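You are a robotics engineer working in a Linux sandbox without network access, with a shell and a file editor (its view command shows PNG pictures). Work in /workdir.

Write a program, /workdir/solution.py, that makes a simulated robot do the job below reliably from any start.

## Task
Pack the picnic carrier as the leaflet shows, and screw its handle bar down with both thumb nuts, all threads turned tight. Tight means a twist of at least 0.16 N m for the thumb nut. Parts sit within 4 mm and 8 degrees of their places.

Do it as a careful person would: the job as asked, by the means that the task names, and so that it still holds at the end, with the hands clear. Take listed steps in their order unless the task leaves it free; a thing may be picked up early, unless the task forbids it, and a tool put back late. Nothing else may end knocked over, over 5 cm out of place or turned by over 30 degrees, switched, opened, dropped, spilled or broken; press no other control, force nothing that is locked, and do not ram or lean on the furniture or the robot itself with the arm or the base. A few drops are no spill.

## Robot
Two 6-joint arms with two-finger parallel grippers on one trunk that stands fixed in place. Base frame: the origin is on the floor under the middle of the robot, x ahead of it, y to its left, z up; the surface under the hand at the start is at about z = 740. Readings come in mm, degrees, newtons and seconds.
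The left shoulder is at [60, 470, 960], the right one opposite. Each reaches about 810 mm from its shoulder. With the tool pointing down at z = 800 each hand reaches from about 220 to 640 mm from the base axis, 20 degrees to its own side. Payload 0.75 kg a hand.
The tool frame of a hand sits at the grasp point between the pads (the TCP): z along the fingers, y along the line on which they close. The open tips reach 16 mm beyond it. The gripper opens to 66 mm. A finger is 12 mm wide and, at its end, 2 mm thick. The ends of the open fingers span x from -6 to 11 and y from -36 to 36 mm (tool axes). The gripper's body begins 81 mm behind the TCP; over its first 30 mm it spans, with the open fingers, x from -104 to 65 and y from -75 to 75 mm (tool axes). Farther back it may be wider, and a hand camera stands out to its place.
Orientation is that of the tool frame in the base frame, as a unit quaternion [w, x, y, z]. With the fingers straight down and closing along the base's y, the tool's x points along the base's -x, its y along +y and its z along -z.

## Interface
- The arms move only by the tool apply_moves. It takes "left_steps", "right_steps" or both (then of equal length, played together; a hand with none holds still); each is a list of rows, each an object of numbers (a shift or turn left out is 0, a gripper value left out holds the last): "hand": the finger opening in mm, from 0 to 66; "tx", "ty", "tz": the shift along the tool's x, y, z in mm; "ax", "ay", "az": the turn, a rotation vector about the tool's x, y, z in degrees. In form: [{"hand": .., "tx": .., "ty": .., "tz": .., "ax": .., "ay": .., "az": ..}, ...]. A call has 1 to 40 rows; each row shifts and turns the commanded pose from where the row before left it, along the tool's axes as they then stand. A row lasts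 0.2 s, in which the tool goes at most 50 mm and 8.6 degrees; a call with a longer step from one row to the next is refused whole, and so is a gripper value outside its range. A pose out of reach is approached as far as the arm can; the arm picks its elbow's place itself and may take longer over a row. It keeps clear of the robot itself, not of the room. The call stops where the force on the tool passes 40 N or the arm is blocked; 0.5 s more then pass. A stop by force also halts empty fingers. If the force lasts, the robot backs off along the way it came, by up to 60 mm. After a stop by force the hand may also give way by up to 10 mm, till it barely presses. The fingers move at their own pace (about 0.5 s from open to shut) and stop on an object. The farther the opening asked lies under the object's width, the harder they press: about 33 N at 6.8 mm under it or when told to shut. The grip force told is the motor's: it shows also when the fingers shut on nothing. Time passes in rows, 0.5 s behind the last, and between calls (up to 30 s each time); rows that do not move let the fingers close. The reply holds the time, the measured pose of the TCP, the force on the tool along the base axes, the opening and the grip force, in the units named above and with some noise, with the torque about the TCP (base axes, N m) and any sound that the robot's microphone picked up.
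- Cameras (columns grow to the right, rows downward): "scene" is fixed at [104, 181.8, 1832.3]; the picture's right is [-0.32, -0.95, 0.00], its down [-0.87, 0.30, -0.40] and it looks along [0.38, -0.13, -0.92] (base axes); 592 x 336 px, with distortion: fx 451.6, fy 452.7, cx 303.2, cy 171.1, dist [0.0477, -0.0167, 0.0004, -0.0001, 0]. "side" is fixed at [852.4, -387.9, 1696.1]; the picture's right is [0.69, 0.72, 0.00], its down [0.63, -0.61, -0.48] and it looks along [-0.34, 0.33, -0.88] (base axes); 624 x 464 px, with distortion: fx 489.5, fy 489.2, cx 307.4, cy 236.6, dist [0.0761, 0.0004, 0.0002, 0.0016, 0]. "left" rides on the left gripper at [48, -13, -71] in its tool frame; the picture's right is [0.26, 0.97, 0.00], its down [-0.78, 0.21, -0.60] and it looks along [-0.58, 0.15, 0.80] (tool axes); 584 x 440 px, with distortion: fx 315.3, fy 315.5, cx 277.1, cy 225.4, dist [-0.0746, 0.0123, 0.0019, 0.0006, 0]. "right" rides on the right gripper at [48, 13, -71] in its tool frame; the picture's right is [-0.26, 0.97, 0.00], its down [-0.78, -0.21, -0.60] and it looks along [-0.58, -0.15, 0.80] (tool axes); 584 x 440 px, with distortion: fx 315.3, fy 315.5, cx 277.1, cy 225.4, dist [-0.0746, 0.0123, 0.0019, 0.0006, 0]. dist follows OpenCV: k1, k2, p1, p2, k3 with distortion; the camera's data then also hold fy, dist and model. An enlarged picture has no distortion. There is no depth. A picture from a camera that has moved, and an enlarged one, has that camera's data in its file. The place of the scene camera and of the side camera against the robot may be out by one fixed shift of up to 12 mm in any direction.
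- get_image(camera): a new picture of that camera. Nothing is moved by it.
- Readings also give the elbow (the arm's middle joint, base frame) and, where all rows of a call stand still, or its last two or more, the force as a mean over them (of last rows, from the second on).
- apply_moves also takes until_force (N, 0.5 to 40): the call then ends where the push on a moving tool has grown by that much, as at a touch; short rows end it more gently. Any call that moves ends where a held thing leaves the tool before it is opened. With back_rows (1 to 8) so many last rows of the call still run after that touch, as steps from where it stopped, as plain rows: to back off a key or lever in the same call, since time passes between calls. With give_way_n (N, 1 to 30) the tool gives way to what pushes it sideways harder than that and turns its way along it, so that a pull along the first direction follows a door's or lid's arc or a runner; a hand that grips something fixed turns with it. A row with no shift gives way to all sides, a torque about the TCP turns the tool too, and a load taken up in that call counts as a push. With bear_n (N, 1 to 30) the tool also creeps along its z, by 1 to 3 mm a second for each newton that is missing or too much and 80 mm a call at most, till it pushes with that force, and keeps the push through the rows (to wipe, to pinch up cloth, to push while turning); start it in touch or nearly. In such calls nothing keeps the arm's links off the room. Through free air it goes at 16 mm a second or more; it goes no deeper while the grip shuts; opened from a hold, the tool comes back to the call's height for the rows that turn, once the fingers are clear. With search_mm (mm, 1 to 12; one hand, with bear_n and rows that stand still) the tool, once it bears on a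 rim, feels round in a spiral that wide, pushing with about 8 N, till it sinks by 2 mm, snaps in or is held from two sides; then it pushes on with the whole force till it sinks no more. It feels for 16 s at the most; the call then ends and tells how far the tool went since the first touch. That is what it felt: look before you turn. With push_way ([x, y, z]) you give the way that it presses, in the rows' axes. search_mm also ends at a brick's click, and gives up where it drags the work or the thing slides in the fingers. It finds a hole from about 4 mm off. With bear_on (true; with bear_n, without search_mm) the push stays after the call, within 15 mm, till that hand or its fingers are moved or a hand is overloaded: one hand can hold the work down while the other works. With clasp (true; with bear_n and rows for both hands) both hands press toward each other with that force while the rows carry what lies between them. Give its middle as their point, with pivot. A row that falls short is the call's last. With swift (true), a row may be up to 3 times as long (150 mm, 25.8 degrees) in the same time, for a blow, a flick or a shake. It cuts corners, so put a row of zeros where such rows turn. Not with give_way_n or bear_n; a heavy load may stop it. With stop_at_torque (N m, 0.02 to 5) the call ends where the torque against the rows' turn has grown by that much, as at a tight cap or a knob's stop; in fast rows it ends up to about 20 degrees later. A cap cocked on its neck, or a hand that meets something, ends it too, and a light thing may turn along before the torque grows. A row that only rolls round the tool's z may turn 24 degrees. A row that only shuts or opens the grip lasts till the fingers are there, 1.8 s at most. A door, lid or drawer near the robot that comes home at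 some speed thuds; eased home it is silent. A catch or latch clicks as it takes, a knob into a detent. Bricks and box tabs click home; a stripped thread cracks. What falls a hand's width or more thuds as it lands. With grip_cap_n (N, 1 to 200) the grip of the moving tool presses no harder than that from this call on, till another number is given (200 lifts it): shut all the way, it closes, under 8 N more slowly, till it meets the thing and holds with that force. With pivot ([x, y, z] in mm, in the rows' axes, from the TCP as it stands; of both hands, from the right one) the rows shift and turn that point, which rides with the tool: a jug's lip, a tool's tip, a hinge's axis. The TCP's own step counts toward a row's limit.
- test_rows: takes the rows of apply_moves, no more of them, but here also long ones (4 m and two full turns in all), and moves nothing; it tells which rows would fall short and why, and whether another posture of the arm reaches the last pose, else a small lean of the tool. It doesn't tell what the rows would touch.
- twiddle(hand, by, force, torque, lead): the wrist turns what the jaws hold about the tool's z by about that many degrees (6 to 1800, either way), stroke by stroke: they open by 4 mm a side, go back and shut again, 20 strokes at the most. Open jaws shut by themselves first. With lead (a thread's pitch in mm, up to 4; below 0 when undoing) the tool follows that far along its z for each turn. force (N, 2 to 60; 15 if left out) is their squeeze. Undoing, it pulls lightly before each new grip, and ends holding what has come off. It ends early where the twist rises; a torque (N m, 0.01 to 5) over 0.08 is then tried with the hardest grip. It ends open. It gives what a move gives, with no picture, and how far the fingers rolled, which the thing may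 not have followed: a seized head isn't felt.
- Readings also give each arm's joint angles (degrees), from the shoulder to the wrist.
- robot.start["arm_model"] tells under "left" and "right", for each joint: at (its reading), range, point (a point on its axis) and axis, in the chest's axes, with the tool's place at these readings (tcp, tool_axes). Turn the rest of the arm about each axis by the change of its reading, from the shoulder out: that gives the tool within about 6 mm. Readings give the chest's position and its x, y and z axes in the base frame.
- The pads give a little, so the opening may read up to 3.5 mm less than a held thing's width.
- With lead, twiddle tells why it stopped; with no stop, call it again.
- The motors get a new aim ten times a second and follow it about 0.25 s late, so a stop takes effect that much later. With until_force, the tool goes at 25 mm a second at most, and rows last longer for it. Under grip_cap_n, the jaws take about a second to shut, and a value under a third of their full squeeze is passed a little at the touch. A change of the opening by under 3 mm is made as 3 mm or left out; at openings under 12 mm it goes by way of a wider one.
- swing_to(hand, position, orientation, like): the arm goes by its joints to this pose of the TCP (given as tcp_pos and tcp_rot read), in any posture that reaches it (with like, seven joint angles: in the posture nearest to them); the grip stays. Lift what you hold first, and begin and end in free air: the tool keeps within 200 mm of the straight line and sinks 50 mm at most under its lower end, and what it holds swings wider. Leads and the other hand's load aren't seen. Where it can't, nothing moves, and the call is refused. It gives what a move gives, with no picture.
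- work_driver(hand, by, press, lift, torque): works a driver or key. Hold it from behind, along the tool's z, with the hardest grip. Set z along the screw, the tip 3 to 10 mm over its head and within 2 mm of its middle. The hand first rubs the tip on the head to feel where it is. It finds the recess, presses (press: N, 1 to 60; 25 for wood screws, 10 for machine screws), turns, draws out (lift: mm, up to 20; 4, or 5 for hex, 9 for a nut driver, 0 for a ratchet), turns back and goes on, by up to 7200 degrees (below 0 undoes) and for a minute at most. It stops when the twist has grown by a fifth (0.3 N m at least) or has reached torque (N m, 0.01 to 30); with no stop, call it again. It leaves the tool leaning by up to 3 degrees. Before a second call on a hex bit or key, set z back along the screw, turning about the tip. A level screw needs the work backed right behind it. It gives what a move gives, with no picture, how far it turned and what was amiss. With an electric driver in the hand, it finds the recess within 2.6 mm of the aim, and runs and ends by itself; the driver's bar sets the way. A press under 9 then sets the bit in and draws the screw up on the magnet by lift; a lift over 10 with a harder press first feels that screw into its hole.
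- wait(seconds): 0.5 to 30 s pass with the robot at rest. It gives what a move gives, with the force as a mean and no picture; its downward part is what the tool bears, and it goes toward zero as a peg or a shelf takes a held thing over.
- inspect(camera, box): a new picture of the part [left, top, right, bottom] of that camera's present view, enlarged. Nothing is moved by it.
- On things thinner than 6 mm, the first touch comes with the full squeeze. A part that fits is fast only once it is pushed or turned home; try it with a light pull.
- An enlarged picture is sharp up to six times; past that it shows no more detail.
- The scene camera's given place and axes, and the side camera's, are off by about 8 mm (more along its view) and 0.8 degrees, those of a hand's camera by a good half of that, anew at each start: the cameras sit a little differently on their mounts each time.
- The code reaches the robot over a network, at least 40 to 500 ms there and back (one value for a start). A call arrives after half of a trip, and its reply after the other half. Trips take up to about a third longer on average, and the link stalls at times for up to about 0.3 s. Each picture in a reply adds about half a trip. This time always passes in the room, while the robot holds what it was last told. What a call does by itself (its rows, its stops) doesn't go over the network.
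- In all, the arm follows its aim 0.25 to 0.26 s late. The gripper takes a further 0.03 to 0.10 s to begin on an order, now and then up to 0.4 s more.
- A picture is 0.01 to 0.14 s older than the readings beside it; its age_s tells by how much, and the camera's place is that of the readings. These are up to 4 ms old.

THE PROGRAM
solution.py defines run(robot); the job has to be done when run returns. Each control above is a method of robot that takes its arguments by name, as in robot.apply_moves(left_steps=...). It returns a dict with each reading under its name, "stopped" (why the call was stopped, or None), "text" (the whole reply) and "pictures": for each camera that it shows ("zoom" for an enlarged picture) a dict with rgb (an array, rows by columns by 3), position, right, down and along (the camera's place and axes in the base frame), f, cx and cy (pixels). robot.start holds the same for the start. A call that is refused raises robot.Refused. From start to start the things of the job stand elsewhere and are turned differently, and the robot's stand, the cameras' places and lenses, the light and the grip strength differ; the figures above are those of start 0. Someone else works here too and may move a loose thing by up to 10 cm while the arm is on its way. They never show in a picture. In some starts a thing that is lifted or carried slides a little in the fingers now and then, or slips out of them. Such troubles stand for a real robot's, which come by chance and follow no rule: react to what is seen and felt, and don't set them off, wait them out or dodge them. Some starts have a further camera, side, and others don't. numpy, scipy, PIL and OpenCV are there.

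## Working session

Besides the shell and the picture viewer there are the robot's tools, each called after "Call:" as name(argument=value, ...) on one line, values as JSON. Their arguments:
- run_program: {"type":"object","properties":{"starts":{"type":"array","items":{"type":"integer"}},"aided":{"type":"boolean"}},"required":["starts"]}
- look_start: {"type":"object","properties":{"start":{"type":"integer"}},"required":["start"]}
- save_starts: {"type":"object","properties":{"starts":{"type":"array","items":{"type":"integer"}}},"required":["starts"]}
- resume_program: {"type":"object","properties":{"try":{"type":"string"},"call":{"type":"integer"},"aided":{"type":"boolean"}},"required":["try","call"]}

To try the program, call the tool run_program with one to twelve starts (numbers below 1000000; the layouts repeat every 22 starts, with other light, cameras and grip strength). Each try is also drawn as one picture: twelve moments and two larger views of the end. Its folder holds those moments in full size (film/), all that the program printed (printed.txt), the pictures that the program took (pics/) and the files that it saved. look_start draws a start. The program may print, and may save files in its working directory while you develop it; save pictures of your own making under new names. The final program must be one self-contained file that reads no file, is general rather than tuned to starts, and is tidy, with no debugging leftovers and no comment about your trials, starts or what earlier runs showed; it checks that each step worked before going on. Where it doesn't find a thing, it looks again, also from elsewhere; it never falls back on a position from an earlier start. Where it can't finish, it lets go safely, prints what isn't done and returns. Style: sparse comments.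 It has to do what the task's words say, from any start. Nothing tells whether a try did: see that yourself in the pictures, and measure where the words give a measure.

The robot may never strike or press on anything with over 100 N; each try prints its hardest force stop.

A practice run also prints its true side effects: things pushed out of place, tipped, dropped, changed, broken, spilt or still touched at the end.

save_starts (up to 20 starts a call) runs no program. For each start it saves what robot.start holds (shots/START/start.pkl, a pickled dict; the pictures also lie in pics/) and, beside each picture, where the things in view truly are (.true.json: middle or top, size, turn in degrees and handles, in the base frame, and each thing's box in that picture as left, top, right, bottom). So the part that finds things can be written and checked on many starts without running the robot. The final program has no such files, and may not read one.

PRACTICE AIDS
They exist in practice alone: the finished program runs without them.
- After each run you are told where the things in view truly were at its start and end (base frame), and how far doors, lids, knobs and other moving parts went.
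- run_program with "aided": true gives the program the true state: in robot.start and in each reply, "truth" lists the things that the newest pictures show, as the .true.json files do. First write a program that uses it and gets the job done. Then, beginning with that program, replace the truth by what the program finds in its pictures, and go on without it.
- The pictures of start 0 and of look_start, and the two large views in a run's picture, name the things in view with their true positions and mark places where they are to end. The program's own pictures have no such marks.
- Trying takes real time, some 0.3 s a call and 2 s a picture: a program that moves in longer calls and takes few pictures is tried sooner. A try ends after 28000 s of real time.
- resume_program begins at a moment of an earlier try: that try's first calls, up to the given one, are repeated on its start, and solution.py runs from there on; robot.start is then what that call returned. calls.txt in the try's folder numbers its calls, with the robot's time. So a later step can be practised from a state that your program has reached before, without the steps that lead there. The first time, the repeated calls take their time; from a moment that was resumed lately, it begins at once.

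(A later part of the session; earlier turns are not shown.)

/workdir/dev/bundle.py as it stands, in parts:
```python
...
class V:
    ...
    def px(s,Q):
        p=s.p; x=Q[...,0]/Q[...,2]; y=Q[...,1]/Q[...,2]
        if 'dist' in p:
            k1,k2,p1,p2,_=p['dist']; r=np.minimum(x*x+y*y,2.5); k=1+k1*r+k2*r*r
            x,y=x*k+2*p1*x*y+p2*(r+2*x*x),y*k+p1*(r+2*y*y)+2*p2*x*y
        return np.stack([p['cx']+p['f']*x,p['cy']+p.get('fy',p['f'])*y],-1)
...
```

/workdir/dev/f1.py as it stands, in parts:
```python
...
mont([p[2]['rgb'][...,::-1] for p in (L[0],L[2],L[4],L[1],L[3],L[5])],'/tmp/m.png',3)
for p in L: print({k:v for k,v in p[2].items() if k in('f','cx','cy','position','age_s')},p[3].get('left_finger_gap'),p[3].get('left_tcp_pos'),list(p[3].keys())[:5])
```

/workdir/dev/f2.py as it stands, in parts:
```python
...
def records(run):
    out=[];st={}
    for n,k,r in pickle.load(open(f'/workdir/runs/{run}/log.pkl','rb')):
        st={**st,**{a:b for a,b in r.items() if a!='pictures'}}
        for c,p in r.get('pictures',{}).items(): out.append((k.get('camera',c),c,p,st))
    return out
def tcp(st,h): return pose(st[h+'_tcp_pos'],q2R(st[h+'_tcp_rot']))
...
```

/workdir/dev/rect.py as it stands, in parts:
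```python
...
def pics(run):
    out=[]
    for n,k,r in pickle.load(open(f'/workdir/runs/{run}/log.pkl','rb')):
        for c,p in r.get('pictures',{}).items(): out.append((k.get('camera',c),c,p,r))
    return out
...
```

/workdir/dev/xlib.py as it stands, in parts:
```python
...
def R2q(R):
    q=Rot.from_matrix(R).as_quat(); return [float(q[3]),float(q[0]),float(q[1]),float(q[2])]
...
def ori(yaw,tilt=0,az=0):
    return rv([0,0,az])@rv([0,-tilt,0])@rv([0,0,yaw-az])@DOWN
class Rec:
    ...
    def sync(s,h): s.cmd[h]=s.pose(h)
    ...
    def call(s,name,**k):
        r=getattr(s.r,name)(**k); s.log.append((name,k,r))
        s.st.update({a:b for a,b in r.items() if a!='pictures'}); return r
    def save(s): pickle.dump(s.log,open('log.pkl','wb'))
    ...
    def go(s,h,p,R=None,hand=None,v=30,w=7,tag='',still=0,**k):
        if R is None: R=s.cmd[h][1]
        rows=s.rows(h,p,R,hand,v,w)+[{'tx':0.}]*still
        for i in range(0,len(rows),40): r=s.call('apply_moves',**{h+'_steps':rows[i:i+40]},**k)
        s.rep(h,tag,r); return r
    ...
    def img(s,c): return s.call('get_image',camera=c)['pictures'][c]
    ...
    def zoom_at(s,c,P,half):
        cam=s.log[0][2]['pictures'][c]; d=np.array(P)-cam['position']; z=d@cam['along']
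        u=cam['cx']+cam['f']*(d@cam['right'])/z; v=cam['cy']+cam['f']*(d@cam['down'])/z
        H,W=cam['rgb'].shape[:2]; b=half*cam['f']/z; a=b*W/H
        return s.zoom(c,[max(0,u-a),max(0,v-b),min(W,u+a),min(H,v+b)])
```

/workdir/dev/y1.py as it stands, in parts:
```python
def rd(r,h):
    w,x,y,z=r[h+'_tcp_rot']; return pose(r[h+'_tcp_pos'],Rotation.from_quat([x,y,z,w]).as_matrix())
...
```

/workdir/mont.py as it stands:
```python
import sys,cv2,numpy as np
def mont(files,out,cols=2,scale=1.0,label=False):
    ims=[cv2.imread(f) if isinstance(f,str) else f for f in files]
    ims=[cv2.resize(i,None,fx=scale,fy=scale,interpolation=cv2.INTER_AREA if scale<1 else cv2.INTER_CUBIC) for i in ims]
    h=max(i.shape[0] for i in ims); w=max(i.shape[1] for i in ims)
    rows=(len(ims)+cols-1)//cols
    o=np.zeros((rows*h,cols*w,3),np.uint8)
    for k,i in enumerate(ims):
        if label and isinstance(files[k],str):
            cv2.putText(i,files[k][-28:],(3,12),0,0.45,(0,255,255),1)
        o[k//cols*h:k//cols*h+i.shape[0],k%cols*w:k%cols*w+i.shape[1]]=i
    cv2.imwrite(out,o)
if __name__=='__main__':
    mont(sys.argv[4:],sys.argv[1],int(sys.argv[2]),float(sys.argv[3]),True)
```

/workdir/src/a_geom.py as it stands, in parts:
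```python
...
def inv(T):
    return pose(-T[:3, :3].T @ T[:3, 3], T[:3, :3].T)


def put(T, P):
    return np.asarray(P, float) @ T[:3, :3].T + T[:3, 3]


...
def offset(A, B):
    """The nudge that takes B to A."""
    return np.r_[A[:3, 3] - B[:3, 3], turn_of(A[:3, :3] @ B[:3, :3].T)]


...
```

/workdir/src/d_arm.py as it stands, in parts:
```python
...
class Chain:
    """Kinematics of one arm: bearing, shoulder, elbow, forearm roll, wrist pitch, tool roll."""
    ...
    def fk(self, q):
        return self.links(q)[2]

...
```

View /tmp/m.png

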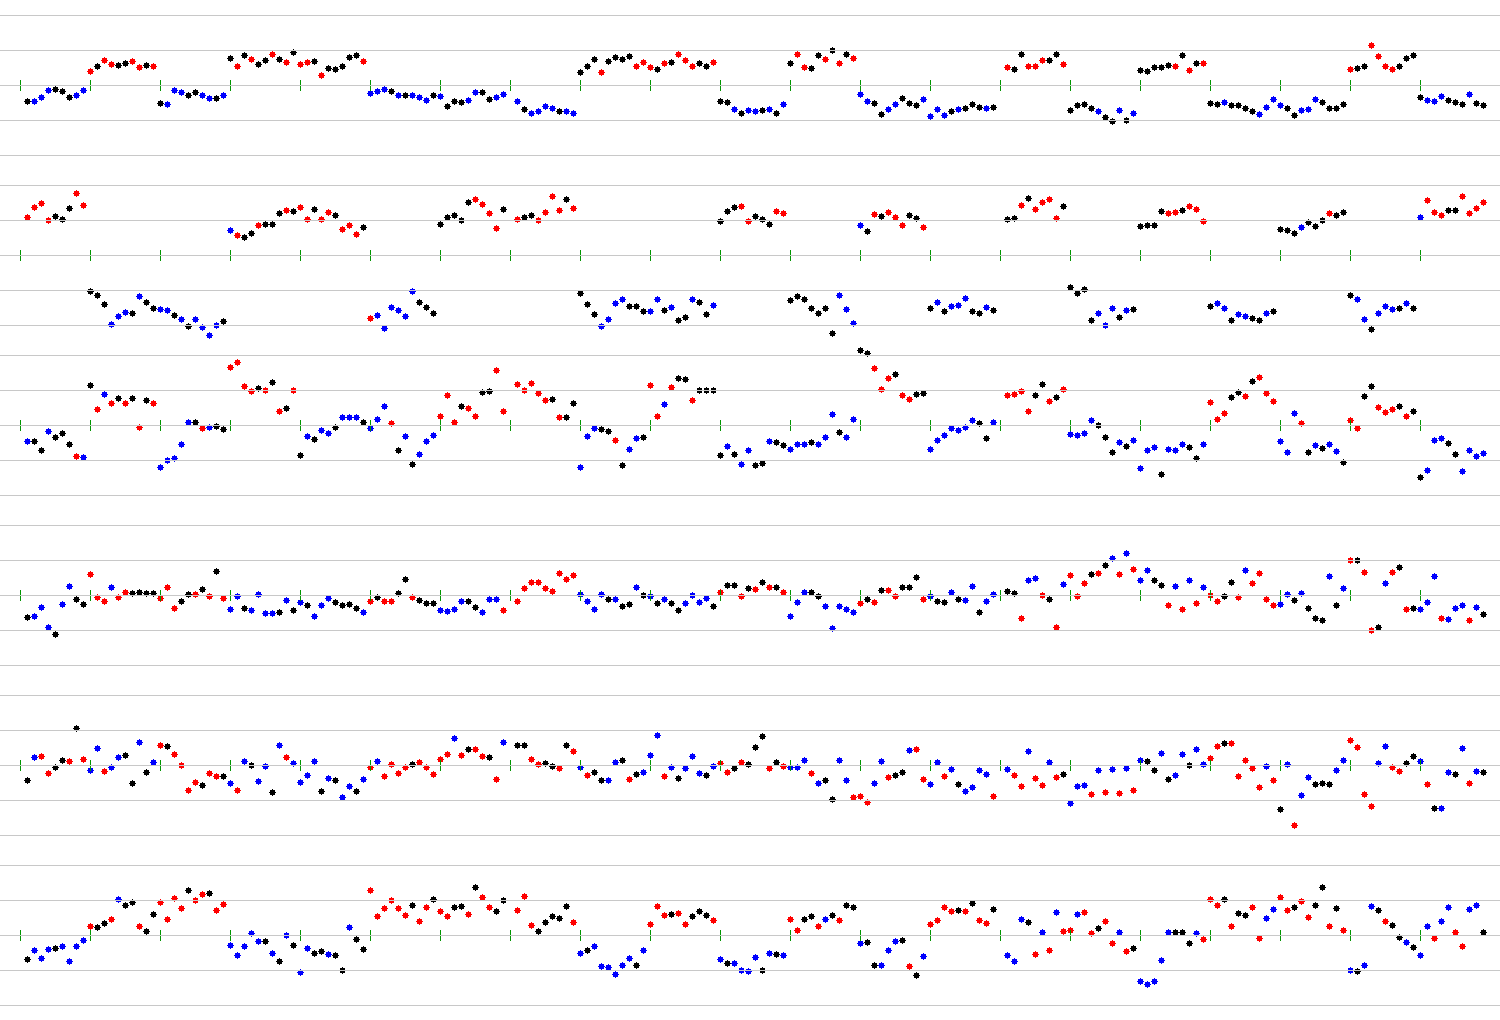

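```bash
cd /workdir; cat > /tmp/p.py <<'E'
import pickle,numpy as np,cv2,sys
exec(open('src/a_geom.py').read()+open('src/d_arm.py').read()+open('dev/y1.py').read())
out=pickle.load(open('runs/008_start8/out.pkl','rb'))
st=pickle.load(open('shots/8/start.pkl','rb'))
def qj(r,h):
    a=np.array(r[h+'_joint angles'])[[0,1,3,4,5,6]]; s=-1 if h=='left' else 1
    return a*[s,1,1,-s,1,s]+[0,11.31,-11.31,0,0,0]
im=np.full((6*170,1500,3),255,np.uint8)
for j in range(6):
    for i,(h,qc,q,sag,r) in enumerate(out):
        q=qj(r,h)
        x=20+i*7; e=qc[j]+sag[j]-q[j]; y0=85+170*j
        if i%70: 
            dq=q[j]-qj(out[i-1][4],h)[j]; dc=qc[j]-out[i-1][1][j]
            col=(0,0,255) if dq>.08 else (255,0,0) if dq<-.08 else (0,0,0)
            cv2.circle(im,(x,int(y0-e*70)),3,col,-1)
        if i%10==0: cv2.line(im,(x,y0-5),(x,y0+5),(0,150,0))
    for k in(-1,-.5,0,.5,1): cv2.line(im,(0,int(y0-k*70)),(1500,int(y0-k*70)),(200,200,200))
cv2.imwrite('/tmp/m.png',im)
np.set_printoptions(precision=2,suppress=True,linewidth=170)
for i in range(9,32):
    h,qc,q,sag,r=out[i]; print(i,qc-out[i-1][1],qj(r,h)-qj(out[i-1][4],h),r[h+'_tcp_pos'],r[h+'_tcp_rot'])
for k in range(3):
    O=out[70*k:70*k+70]; h=O[0][0]; ch=Chain(st['arm_model'][h],st['chest position'])
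    d=np.array([q-qj(r,h) for h,qc,q,sag,r in O]); print(d.mean(0),d.std(0))
    d=np.array([offset(rd(r,h),ch.fk(qj(r,h))) for h,qc,q,sag,r in O]); print('  ',d.mean(0),d.std(0))
E
python3 /tmp/p.py
```

```text
9 [-0.4   0.2  -0.2  -0.05  0.4   0.  ] [-0.4  0.4 -0.2  0.   0.9 -0.1] [380.4, 116.2, 936.8] [-0.043, 0.379, 0.924, 0.001]
10 [ 0.6 -1.2  1.   0.5 -0.5  1. ] [ 0.3  0.   0.  -0.1 -0.4  0.7] [383.5, 117.3, 936.6] [-0.04, 0.383, 0.923, 0.0]
11 [ 0.1  -0.05  0.2   0.1  -0.05  0.05] [ 0.   0.   0.6 -0.4 -0.3  0.1] [383.9, 119.3, 933.8] [-0.04, 0.384, 0.923, 0.004]
12 [ 0.2  -0.1   0.1   0.05 -0.2   0.05] [ 0.2 -0.1  0.   0.   0.   0. ] [384.9, 120.2, 934.1] [-0.04, 0.383, 0.923, 0.005]
13 [ 0.05 -0.4   0.05  0.05 -0.2   0.2 ] [ 0.1  0.   0.   0.1 -0.1  0.2] [385.3, 120.4, 934.2] [-0.039, 0.383, 0.923, 0.003]
14 [ 0.    0.    0.05  0.4  -0.1   0.2 ] [ 0.  -0.1  0.  -0.5 -0.2  0. ] [387.4, 121.0, 935.2] [-0.034, 0.383, 0.923, 0.006]
15 [ 0.05 -0.05  0.2   0.4   0.    0.  ] [ 0.  -0.2  0.3 -0.3 -0.2  0. ] [387.6, 122.7, 934.7] [-0.034, 0.384, 0.923, 0.009]
16 [ 0.2  -0.05  0.1   0.   -0.4   0.1 ] [0.2 0.  0.1 0.  0.  0.2] [388.6, 123.8, 934.8] [-0.034, 0.383, 0.923, 0.009]
17 [ 0.4  -0.2   0.2   0.05 -0.2   0.  ] [ 0.4 -0.4  0.5 -0.1 -0.6  0.3] [391.7, 126.6, 935.3] [-0.029, 0.382, 0.924, 0.007]
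18 [ 0.1 -0.1  0.4  0.  -0.4  0. ] [0.1 0.  0.  0.  0.  0. ] [392.1, 127.1, 935.5] [-0.029, 0.382, 0.924, 0.007]
19 [ 0.2  -0.1   0.4   0.05 -0.4   0.2 ] [ 0.3 -0.1  0.6  0.  -0.7  0. ] [393.4, 128.6, 933.3] [-0.028, 0.38, 0.925, 0.007]
20 [-0.6 -1.2 -1.   0.5  0.5  1. ] [-0.1 -1.2 -0.1 -0.6  0.3  0.8] [394.3, 129.6, 943.6] [-0.018, 0.388, 0.921, 0.008]
21 [-0.1 -0.1 -0.1  0.4  0.   0.1] [-0.2  0.  -0.3 -0.4  0.   0.2] [395.0, 129.1, 945.4] [-0.015, 0.392, 0.92, 0.009]
22 [ 0.   -0.1  -0.4   0.2   0.05  0.4 ] [-0.1  0.  -0.4 -0.4  0.3  0.2] [396.0, 128.2, 947.8] [-0.011, 0.395, 0.919, 0.012]
23 [-0.2 -0.4  0.   0.1  0.4  0.2] [-0.2 -0.4 -0.2 -0.1  0.5  0.3] [394.3, 127.9, 951.8] [-0.011, 0.399, 0.917, 0.012]
24 [-0.1  -0.1  -0.1   0.1   0.05  0.2 ] [-0.1  0.  -0.4  0.   0.3  0. ] [394.2, 127.3, 953.9] [-0.011, 0.399, 0.917, 0.012]
25 [ 0.   -0.1  -0.05  0.2   0.2   0.2 ] [ 0.  -0.2  0.   0.   0.   0.4] [394.4, 127.6, 955.9] [-0.009, 0.402, 0.915, 0.013]
26 [-0.4 -0.4  0.   0.   0.   0.2] [-0.4 -0.3  0.  -0.1  0.2  0. ] [391.7, 125.7, 957.8] [-0.008, 0.406, 0.914, 0.012]
27 [-0.4 -0.4 -0.2  0.4  0.4  0. ] [-0.3 -0.3 -0.1 -0.4  0.1  0.1] [390.9, 124.7, 961.4] [-0.004, 0.409, 0.912, 0.015]
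28 [ 0.  -0.4  0.   0.4  0.4  0.4] [ 0.  -0.6  0.   0.   0.5  0.6] [390.0, 126.0, 966.1] [-0.003, 0.414, 0.91, 0.015]
29 [-0.05  0.   -0.1   0.4   0.05  0.4 ] [-0.1  0.  -0.1 -0.8  0.   0.3] [391.4, 127.2, 966.9] [0.0, 0.418, 0.908, 0.021]
30 [ 0.6  1.2  1.  -0.5 -0.5 -1. ] [ 0.   0.   0.   0.2 -0.3 -0.4] [391.6, 126.1, 967.0] [0.002, 0.414, 0.91, 0.017]
31 [ 0.1  0.1  0.2 -0.1  0.  -0.4] [ 0.3  0.1  0.1  0.3  0.2 -0.3] [391.6, 127.3, 965.0] [-0.002, 0.41, 0.912, 0.016]
[ 0.   -0.1   0.11 -0.41 -0.06 -0.04] [0.04 0.05 0.07 2.02 0.08 0.06]
   [-1.17 -0.81  0.29 -0.32  0.25  0.15] [5.05 4.89 0.26 1.38 1.43 0.34]
[ 0.01 -0.09  0.09 -0.18 -0.01  0.06] [0.04 0.04 0.06 2.48 0.07 0.07]
   [ 0.27 -0.52  0.27 -0.08 -0.18 -0.09] [6.94 5.16 0.28 1.45 1.96 0.46]
[ 0.   -0.09  0.11 -0.04 -0.07  0.05] [0.03 0.04 0.06 1.14 0.08 0.08]
   [-0.2  -0.09  0.29 -0.01 -0.06 -0.02] [0.22 2.75 0.3  1.04 0.08 0.49]
```

View /tmp/m.png

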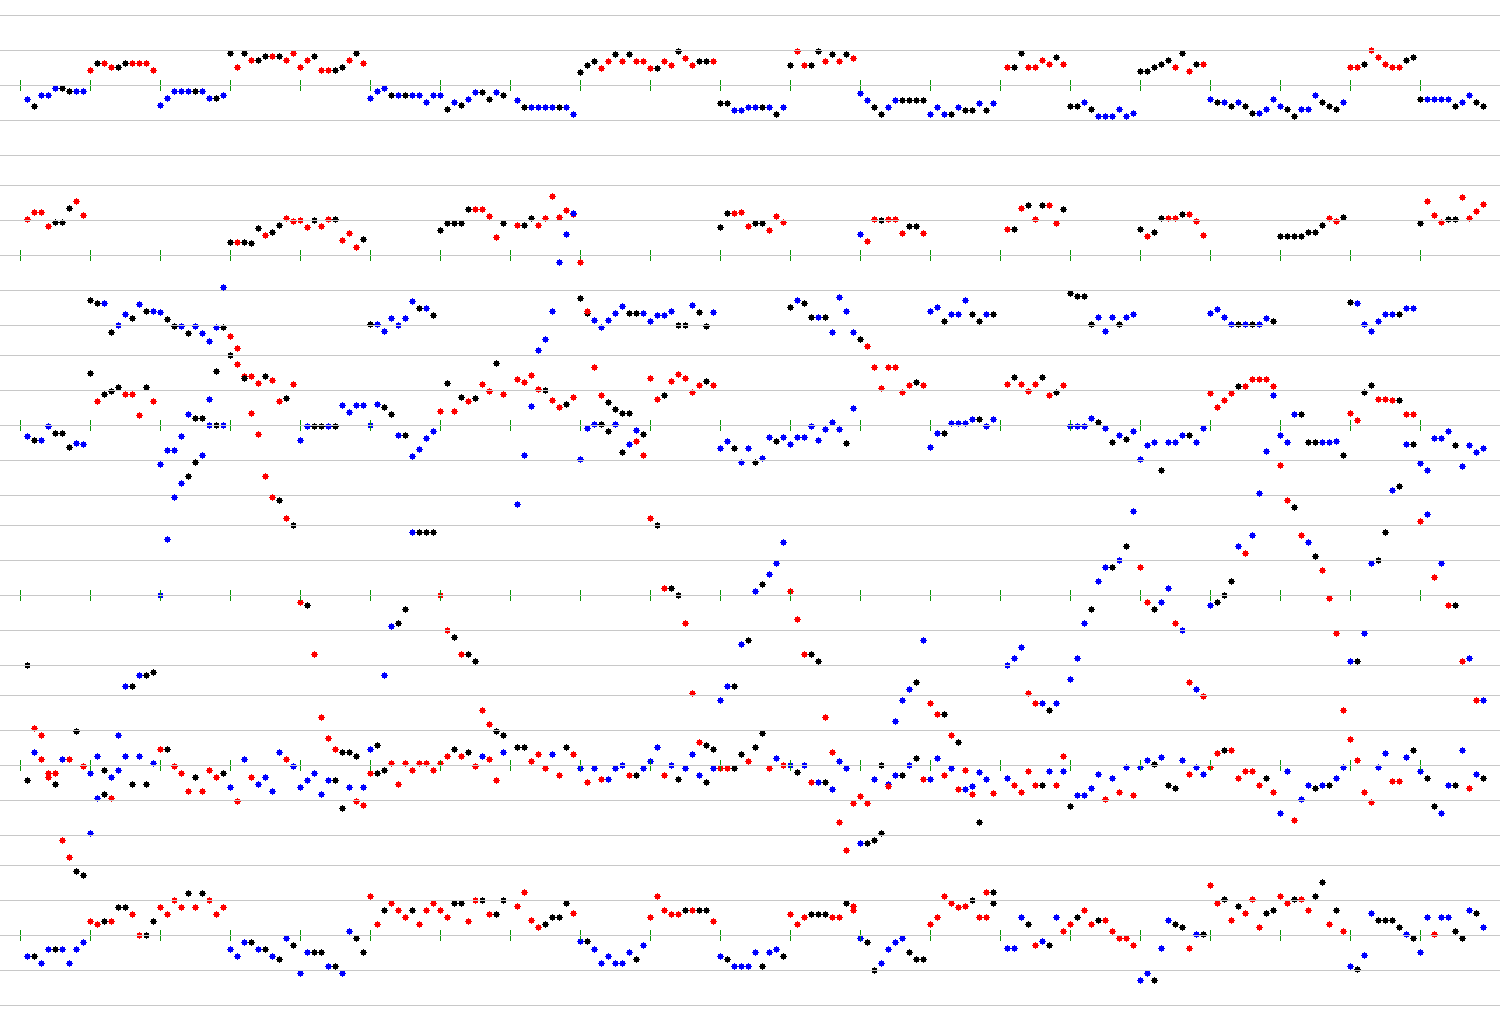

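```bash
cd /workdir; cat > /tmp/p.py <<'E'
import pickle,numpy as np,cv2,sys
exec(open('src/a_geom.py').read()+open('src/d_arm.py').read()+open('dev/y1.py').read())
out=pickle.load(open('runs/008_start8/out.pkl','rb'))
st=pickle.load(open('shots/8/start.pkl','rb'))
np.set_printoptions(precision=2,suppress=True,linewidth=170)
for k in range(3):
    O=out[70*k:70*k+70]; h=O[0][0]; ch=Chain(st['arm_model'][h],st['chest position']); D=[]
    for i in range(1,70):
        a=offset(ch.fk(O[i][1]),ch.fk(O[i-1][1])); b=offset(rd(O[i][4],h),rd(O[i-1][4],h))
        if i%10>=2: D.append(b-a)
        if k==2 and 10<=i<40: print(i,a,b-a, O[i][1]-O[i-1][1], O[i][2]-O[i-1][2])
    print(np.std(D,0))
E
python3 /tmp/p.py
```

```text
[0.62 0.62 1.01 0.19 0.21 0.18]
[0.58 0.69 1.08 0.22 0.2  0.16]
10 [ 9.4  -3.82 17.75  0.96 -2.65 -1.76] [ -7.2    5.32 -15.35  -0.31   2.22   0.7 ] [-0.6 -1.2 -1.   0.5 -0.5  1. ] [ 0.05 -0.04 -0.34  0.36 -0.08  0.99]
11 [ 0.78  0.05  1.14  0.05 -0.2  -0.09] [ 0.62  0.25 -0.64  0.21 -0.13  0.02] [ 0.   -0.05 -0.1   0.   -0.05  0.1 ] [-0.06  0.04 -0.09  0.31 -0.29 -0.13]
12 [ 2.46  0.65  2.53  0.54 -0.47 -0.59] [ 0.44 -0.65  0.47 -0.19 -0.1   0.06] [-0.05  0.   -0.4   0.4  -0.1   0.4 ] [-0.07 -0.04 -0.43  0.21 -0.12  0.38]
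13 [ 0.57 -0.44  3.83  0.24 -0.39 -0.27] [-0.07  0.34 -3.33 -0.05  0.39 -0.16] [-0.1 -0.4  0.   0.2  0.   0.1] [-0.03  0.04 -0.18  0.07  0.13  0.39]
14 [ 0.97 -3.3   4.14  0.23 -0.44 -0.53] [ 1.03  0.5   0.86 -0.01 -0.37  0.09] [-0.4  -0.4  -0.05  0.2   0.    0.05] [-0.36 -0.5   0.02  0.19 -0.34 -0.01]
15 [ 1.74 -0.63  5.14  0.2  -0.64 -0.32] [-2.04  0.33 -3.04 -0.18  0.64  0.21] [-0.1  -0.4  -0.2   0.1  -0.05  0.2 ] [-0.03 -0.24 -0.03 -0.02  0.26  0.1 ]
16 [ 2.49 -0.86  2.75  0.05 -0.7  -0.15] [ 0.31  0.36  1.15  0.04 -0.34 -0.19] [-0.1  -0.1  -0.2   0.   -0.4   0.05] [-0.04 -0.34  0.03 -0.1  -0.73  0.36]
17 [ 0.48 -0.95  1.11  0.01 -0.2  -0.1 ] [-0.38 -0.85 -0.71  0.14  0.32 -0.1 ] [-0.1 -0.1  0.   0.  -0.1  0. ] [-0.25  0.02 -0.15  0.23  0.24 -0.15]
18 [ 0.59 -1.43  1.36  0.27 -0.19 -0.46] [ 1.01  0.63  0.94 -0.18 -0.39  0.01] [-0.2  -0.1  -0.05  0.2  -0.05  0.2 ] [-0.07 -0.19  0.01 -0.1  -0.4   0.46]
19 [ 1.72  0.06  2.03  0.24 -0.44 -0.22] [-0.42 -0.36  0.17  0.18  0.22 -0.17] [-0.05 -0.05 -0.2   0.2  -0.2   0.1 ] [-0.15 -0.07 -0.29  0.43  0.12  0.06]
20 [ 5.19  4.89 -4.71 -0.87 -0.35  1.69] [ 1.11 -5.59  9.31  0.43 -1.19 -1.09] [ 0.6  1.2 -1.  -0.5 -0.5 -1. ] [-0.02  0.03 -0.6  -0.34 -0.94 -0.53]
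21 [ 0.02 -0.48 -0.   -0.35 -0.02  0.44] [ 1.28 -0.02  1.6  -0.09 -0.24  0.06] [ 0.   0.   0.  -0.2  0.  -0.4] [ 0.03 -0.01 -0.25 -0.35  0.02 -0.35]
22 [ 0.35  0.27 -0.1  -0.13 -0.06  0.18] [-0.15 -0.27  0.2   0.11  0.08 -0.07] [ 0.05  0.05 -0.05 -0.1  -0.05 -0.1 ] [-0.01  0.04 -0.1   0.04  0.08 -0.15]
23 [ 1.8   0.59  0.56 -0.01 -0.2   0.1 ] [-1.    0.01 -0.26 -0.05 -0.05  0.24] [ 0.05  0.2  -0.4   0.    0.   -0.05] [ 0.04  0.01 -0.01  0.07 -0.25 -0.36]
24 [ 2.05  0.37 -0.12 -0.24 -0.41  0.45] [0.65 0.43 1.32 0.11 0.05 0.23] [ 0.05  0.2  -0.2  -0.1  -0.4  -0.4 ] [ 0.02  0.23 -0.55  0.19 -0.03 -0.79]
25 [ 0.35  3.75 -0.28 -0.11 -0.06  0.48] [ 0.15 -0.45  0.18 -0.25 -0.07  0.14] [ 0.4   0.1  -0.1  -0.1  -0.05 -0.05] [ 0.43  0.08 -0.09 -0.38 -0.09 -0.05]
26 [ 0.17  1.52 -0.34 -0.2  -0.06  0.32] [ 1.53 -0.72  1.24  0.34 -0.4  -0.29] [ 0.2   0.05  0.   -0.2  -0.1  -0.05] [ 0.04  0.02 -0.09  0.14 -0.41 -0.05]
27 [-0.17  0.37 -3.81 -0.15  0.29  0.25] [-0.83  1.03  0.01 -0.33  0.14  0.24] [ 0.05  0.4   0.   -0.05 -0.1  -0.2 ] [ 0.26  0.35  0.05 -0.47  0.06 -0.04]
28 [ 1.51  0.63  0.58 -0.33 -0.32  0.54] [-0.11 -0.23 -1.08  0.26 -0.02 -0.09] [ 0.1  0.1 -0.2 -0.2 -0.2 -0.4] [-0.    0.14 -0.05  0.13 -0.43 -0.55]
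29 [ 3.16  2.22  3.15  0.06 -0.8   0.2 ] [ 0.24 -0.52 -0.95 -0.19  0.18  0.01] [ 0.2  0.  -0.4  0.  -0.4  0. ] [ 0.2   0.18 -0.59 -0.22 -0.19  0.09]
30 [-5.03 -5.14  4.76  0.88  0.35 -1.69] [ 1.53  6.04 -7.86 -0.2   0.51  1.01] [-0.6 -1.2  1.   0.5  0.5  1. ] [-0.03  0.    0.4   0.62  0.42  0.43]
31 [-1.69 -0.48 -0.75  0.04  0.45 -0.11] [-0.71  0.28 -0.75  0.1   0.02 -0.09] [-0.05 -0.05  0.1   0.05  0.4   0.05] [-0.03 -0.1   0.35  0.13  0.22  0.13]
32 [-1.73 -0.85  1.32  0.11  0.06 -0.18] [ 0.53 -0.35 -0.02 -0.09 -0.06  0.07] [-0.1  -0.4   0.4   0.1   0.05  0.05] [-0.12 -0.33  0.32  0.04  0.02 -0.03]
33 [-1.44 -0.1   0.4   0.26  0.22 -0.3 ] [ 1.04 -0.   -0.1  -0.04 -0.07 -0.24] [-0.05 -0.2   0.2   0.2   0.2   0.2 ] [-0.01 -0.04 -0.03  0.    0.2   0.58]
34 [-1.76 -0.34 -1.22  0.15  0.51 -0.27] [-1.04  0.44  0.72  0.09  0.31  0.09] [-0.05  0.    0.1   0.1   0.4   0.2 ] [-0.05 -0.08  0.03  0.31  0.86  0.01]
35 [-2.07 -0.35  0.11  0.07  0.4  -0.09] [ 0.47 -0.55 -0.21 -0.33 -0.17  0.15] [-0.05 -0.2   0.2   0.1   0.4   0.  ] [-0.01 -0.17  0.25 -0.28  0.17  0.04]
36 [-1.62 -0.93 -1.54  0.19  0.41 -0.48] [ 0.62  0.93  0.94  0.11 -0.06  0.08] [-0.1   0.    0.2   0.05  0.2   0.4 ] [-0.05  0.03 -0.01  0.24  0.31  0.28]
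37 [-0.77 -2.95 -0.27  0.41  0.12 -0.64] [-0.63 -0.05 -0.23  0.    0.25 -0.33] [-0.4 -0.1  0.2  0.4  0.   0.1] [-0.37 -0.08  0.14  0.25  0.28  0.54]
38 [-2.16 -0.33 -0.7   0.16  0.31 -0.27] [-0.04 -0.07  0.2   0.24 -0.19 -0.  ] [-0.05 -0.2   0.4   0.1   0.1   0.2 ] [-0.15 -0.31  0.62  0.48 -0.21 -0.08]
39 [-0.28  0.48  0.36  0.39  0.07 -0.25] [-1.22 -0.88 -0.76  0.    0.3  -0.03] [-0.05 -0.05  0.    0.4   0.1   0.05] [-0.16 -0.07  0.12  0.48  0.3  -0.08]
[0.69 0.62 1.12 0.22 0.27 0.2 ]
```

```bash
cd /workdir; cat > dev/y2.py <<'E'
def run(robot):
    r=Rec(robot)
    try:
        T=robot.start['truth'][0]; c=np.array(T['centre'],float); a=np.radians(T['yaw']); u=np.array([np.cos(a),np.sin(a),0])
        r.go('right',[130,-330,1100],ori(0))
        p=c+119.3*u
        r.go('left',[p[0],p[1],1010],ori(0),hand=45,tag='above')
        r.go('left',[p[0],p[1],900],tag='down',v=15)
        r.img('left')
        r.go('left',[p[0],p[1],900],hand=0,still=4,tag='shut')
        r.go('left',[p[0]-5,p[1]+30,900],v=5,tag='drag',still=3)
        r.go('left',[p[0]-10,p[1]+62,900],v=5,tag='drag',still=3)
        r.img('side')
        r.go('left',[p[0]-10,p[1]+62,930],v=5,tag='lift',still=3)
        r.img('side')
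        r.go('left',[p[0]-10,p[1]+62,900],v=5,tag='lower',still=3)
        r.go('left',[p[0]-10,p[1]+62,900],hand=45,still=4,tag='open')
        r.go('left',[p[0]-10,p[1]+62,1050],tag='up')
        cam=robot.start['pictures']['side']; P=np.array([430,250,1080.])
        for c,Rs in (('side',[ori(0),ori(90)]),):
            pass
        # hand portraits by the other hand's camera
        r.go('left',[400,200,1060],ori(-40),hand=66)
        r.call('swing_to',hand='right',position=[330,-60,1030],orientation=R2q(ori(75,50,75))); r.sync('right')
        for yaw,gap in ((-15,66),(-15,10),(-105,66),(-105,10),(75,66),(75,10),(-60,40),(30,40)):
            r.go('left',[400,200,1060],ori(yaw),hand=gap,still=2); r.img('right'); r.zoom_at('side',[400,200,1120],140); r.zoom_at('scene',[400,200,1120],140)
    finally: r.save()
E
cat dev/xlib.py dev/y2.py > solution.py
```

```text
(no output)
```

Call:
run_program(starts=[8], aided=true)

```text
start 8: the program ran to its end; ended at 47 s after 47 calls; force stops 0; side effects: none; picture: runs/009_start8/film.png
truly, at the start (base frame, mm): carrier frame middle [446.0, 41.0, 836.0], turned 89.0 degrees; green tier middle [667.0, 529.0, 763.0], turned -108.0 degrees; white tier middle [450.0, 500.0, 763.0], turned -103.0 degrees; pink tier middle [579.0, 289.0, 763.0], turned 146.0 degrees; cross divider middle [323.0, -161.0, 755.0], turned 80.0 degrees; tier lid middle [362.0, 341.0, 754.0], turned -76.0 degrees; sake flask middle [725.0, -229.0, 798.0], turned -57.0 degrees; sake cup middle [325.0, 169.0, 754.0], turned 38.0 degrees; sake flask middle [594.0, -213.0, 798.0], turned -74.0 degrees; sake cup middle [474.0, -181.0, 754.0], turned -41.0 degrees; spice shaker middle [560.0, -116.0, 780.0], turned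 132.0 degrees; handle bar middle [473.0, -379.0, 765.0], turned 70.0 degrees; thumb nut middle [584.0, -34.0, 748.0], turned 72.0 degrees; thumb nut middle [308.0, -57.0, 748.0], turned 35.0 degrees
truly, at the end (base frame, mm): carrier frame middle [441.0, 103.0, 836.0], turned 91.0 degrees; green tier middle [667.0, 529.0, 763.0], turned -108.0 degrees; white tier middle [450.0, 500.0, 763.0], turned -103.0 degrees; pink tier middle [579.0, 289.0, 763.0], turned 146.0 degrees; cross divider middle [323.0, -161.0, 755.0], turned 80.0 degrees; tier lid middle [362.0, 341.0, 754.0], turned -76.0 degrees; sake flask middle [725.0, -229.0, 798.0], turned -57.0 degrees; sake cup middle [325.0, 169.0, 754.0], turned 38.0 degrees; sake flask middle [594.0, -213.0, 798.0], turned -74.0 degrees; sake cup middle [474.0, -181.0, 754.0], turned -41.0 degrees; spice shaker middle [560.0, -116.0, 780.0], turned 132.0 degrees; handle bar middle [473.0, -379.0, 765.0], turned 70.0 degrees; thumb nut middle [584.0, -34.0, 748.0], turned 72.0 degrees; thumb nut middle [308.0, -57.0, 748.0], turned 35.0 degrees
above left t 4.2 cmd [ 448.08  160.28 1010.  ] err [-4.18  1.02  0.4 ] [0.   0.69 0.46] F [-11.7, 7.8, -4.6] gap 45.0 0.1 None []
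down left t 6.3 cmd [448.08 160.28 900.  ] err [ 0.52 -1.38  5.8 ] [-0.46  0.11  0.34] F [1.5, -0.3, 3.3] gap 45.0 0.0 None []
shut left t 8.2 cmd [448.08 160.28 900.  ] err [ 0.62 -0.18  4.7 ] [-0.23  0.11 -0.11] F [0.9, 0.6, 4.5] gap 12.2 32.2 None []
drag left t 10.8 cmd [443.08 190.28 900.  ] err [ -0.58 -10.58   4.2 ] [-1.83 -0.34  0.34] F [10.6, -10.6, 5.3] gap 11.5 31.4 None []
drag left t 13.3 cmd [438.08 222.28 900.  ] err [ -3.18 -15.68   3.3 ] [-2.06 -0.23 -0.46] F [9.4, -11.1, 4.8] gap 11.9 31.8 None []
lift left t 15.8 cmd [438.08 222.28 930.  ] err [ -6.98   1.82 -18.5 ] [ 1.26  2.52 -0.23] F [-0.3, -1.7, -11.1] gap 11.9 31.8 None []
lower left t 18.3 cmd [438.08 222.28 900.  ] err [0.02 1.22 4.9 ] [-0.11  0.34  0.  ] F [3.2, -1.8, 11.2] gap 11.9 31.7 None []
open left t 20.1 cmd [438.08 222.28 900.  ] err [ 1.42 -0.78  3.6 ] [-0.69 -0.23  0.  ] F [1.4, -0.4, 2.3] gap 45.0 0.1 None []
up left t 21.6 cmd [ 438.08  222.28 1050.  ] err [ -2.08   0.02 -11.1 ] [ 0.34  1.38 -0.46] F [-0.2, 0.6, -3.8] gap 45.0 0.1 None []
```

```bash
cd /workdir; ls runs/009_start8/pics | grep png | head -40; python3 - <<'E'
import sys; sys.path[:0]=['dev']
from rect import *
P=pics('009_start8')[4:]
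ims=[p[2]['rgb'][...,::-1].copy() for p in P]
mont([ims[i] for i in (0,1,2,3,6,9,12,15,18,21,24,4)],'/tmp/m.png',3,0.9)
E
```

```text
000_left.png
000_right.png
000_scene.png
000_side.png
005_left.png
010_side.png
012_side.png
021_right.png
022_zoom.png
023_zoom.png
025_right.png
026_zoom.png
027_zoom.png
030_right.png
031_zoom.png
032_zoom.png
034_right.png
035_zoom.png
036_zoom.png
039_right.png
040_zoom.png
041_zoom.png
043_right.png
044_zoom.png
045_zoom.png
047_right.png
048_zoom.png
049_zoom.png
052_right.png
053_zoom.png
054_zoom.png
```

View /tmp/m.png

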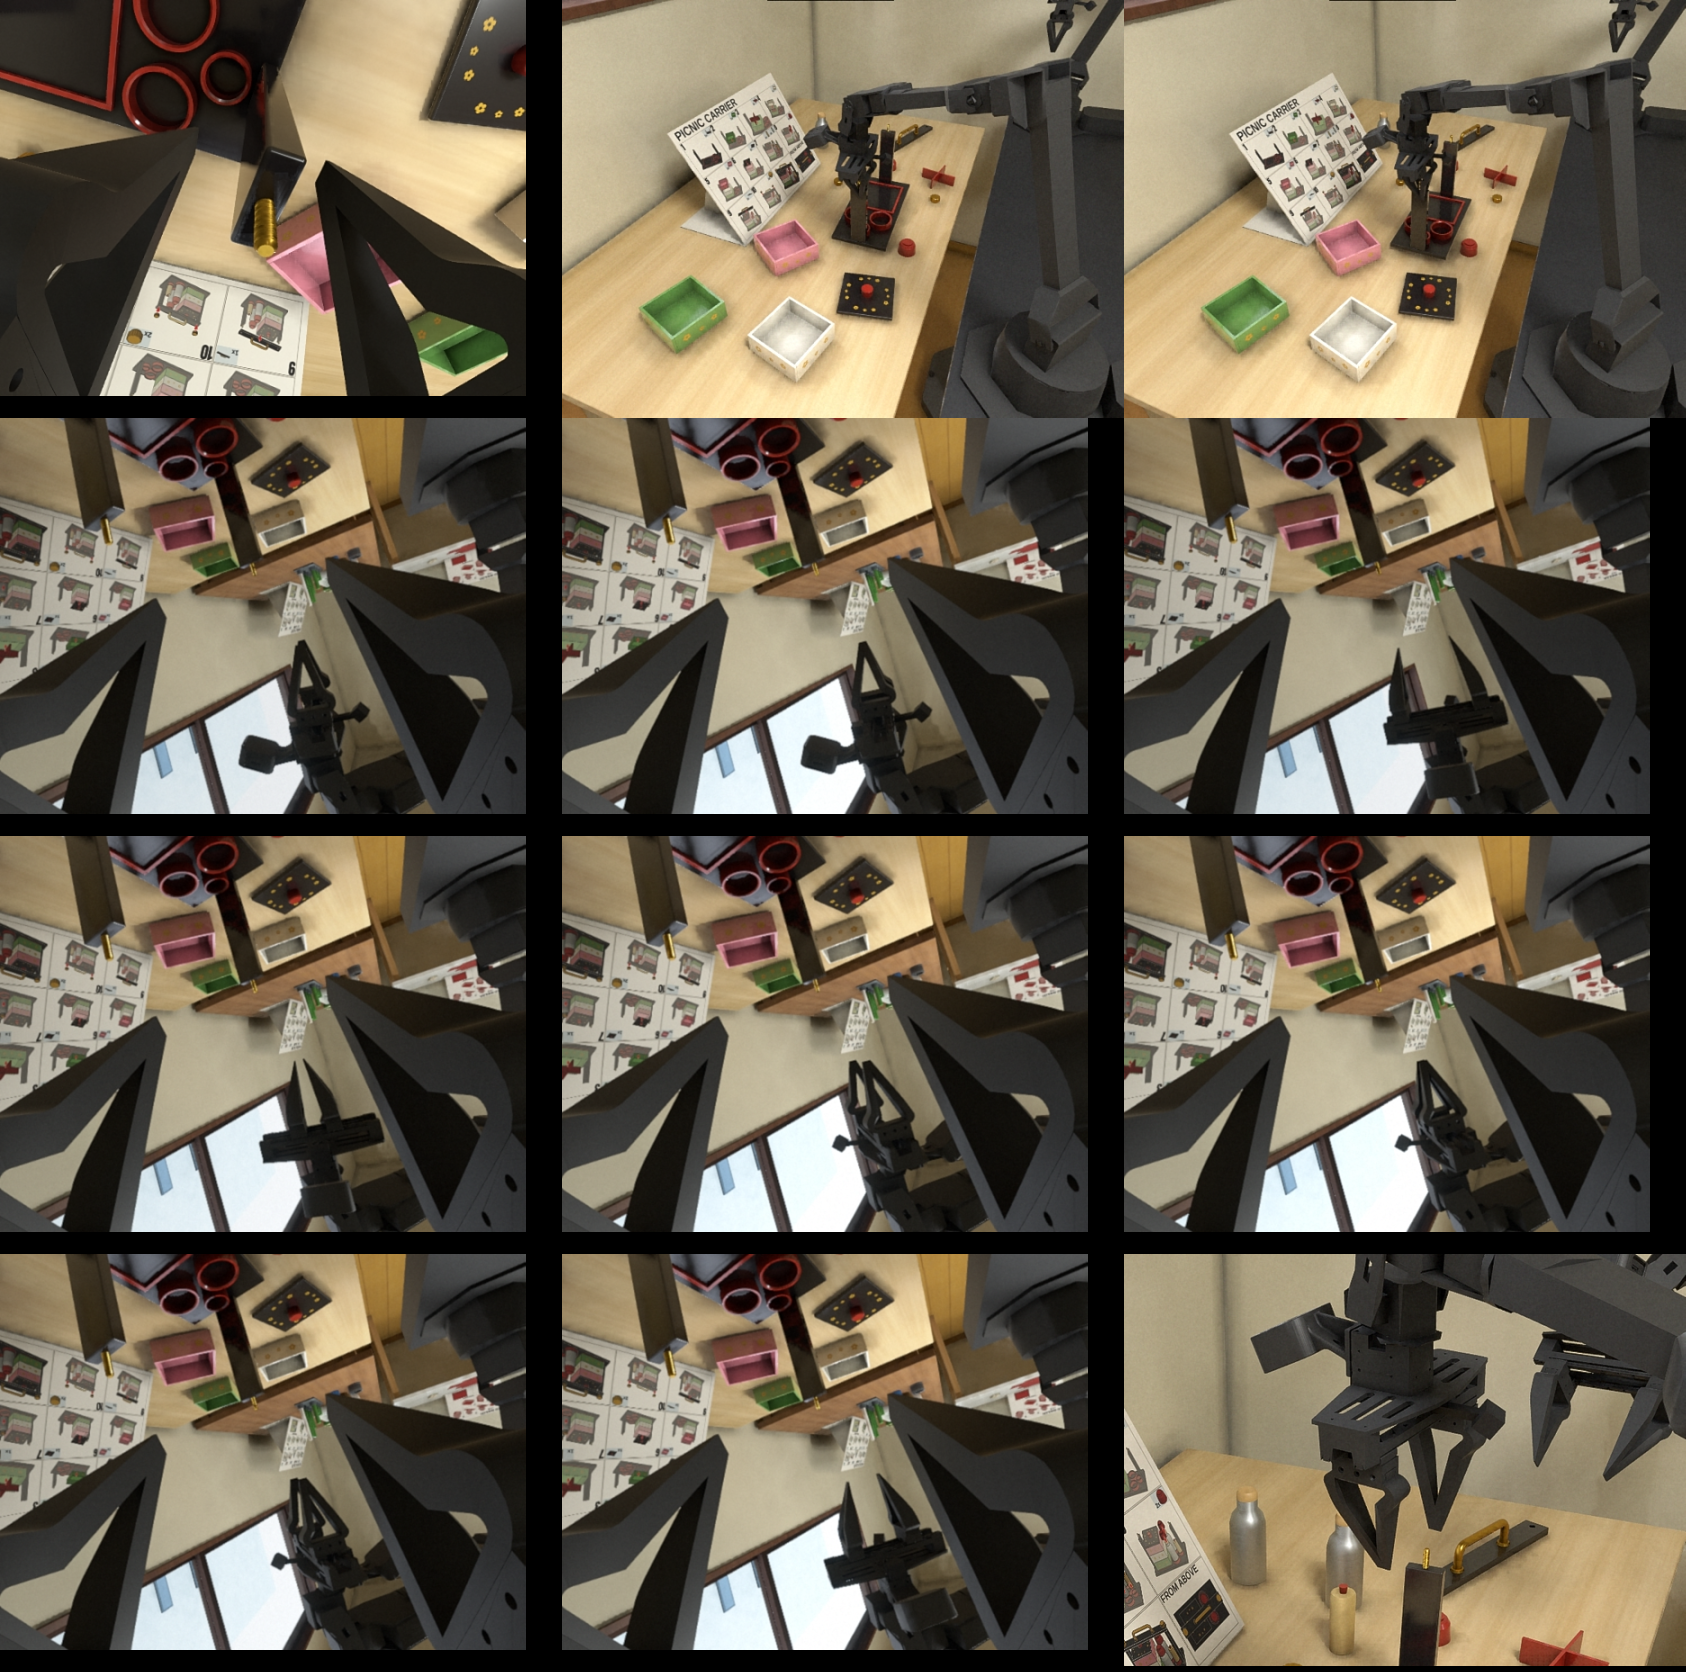

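```bash
cd /workdir; cat > /tmp/p.py <<'E'
import sys; sys.path[:0]=['dev']
from f2 import *
R=records('009_start8')[4:]
ims=[]
for i,ax in ((3,0),(9,1),(12,1),(4,0)):
    c,_,p,st=R[i]; v=V(p); T=tcp(st,'left'); k=3
    A,B=np.meshgrid(np.arange(-130,110,1/k),np.arange(-200,40,1/k)); P=np.zeros(A.shape+(3,)); P[...,ax]=A; P[...,2]=B
    uv=v.px(put(inv(v.T)@T,P)).astype(np.float32); im=cv2.remap(p['rgb'][...,::-1].copy(),uv[...,0],uv[...,1],cv2.INTER_CUBIC)
    im=(255*(im/255.)**.55).astype(np.uint8)
    for a in range(-120,110,20):
        cv2.line(im,((a+130)*k,0),((a+130)*k,999),(0,0,255) if a==0 else (255,255,0),1); cv2.putText(im,str(a),((a+130)*k+2,12),0,.4,(0,0,0))
    for b in range(-200,40,20):
        cv2.line(im,(0,(b+200)*k),(999,(b+200)*k),(0,0,255) if b==0 else (255,255,0),1); cv2.putText(im,str(b),(2,(b+200)*k-2),0,.4,(0,0,0))
    ims.append(im); print(put(inv(T),v.T[:3,3]),st['left_finger_gap'])
mont(ims,'/tmp/m.png',2)
E
python3 /tmp/p.py
```

```text
[  18.04 -359.51   25.32] 65.9
[-358.14  -20.86   25.62] 65.5
[-357.75  -20.56   26.53] 10.1
[ 388.42  613.73 -350.78] 65.9
```

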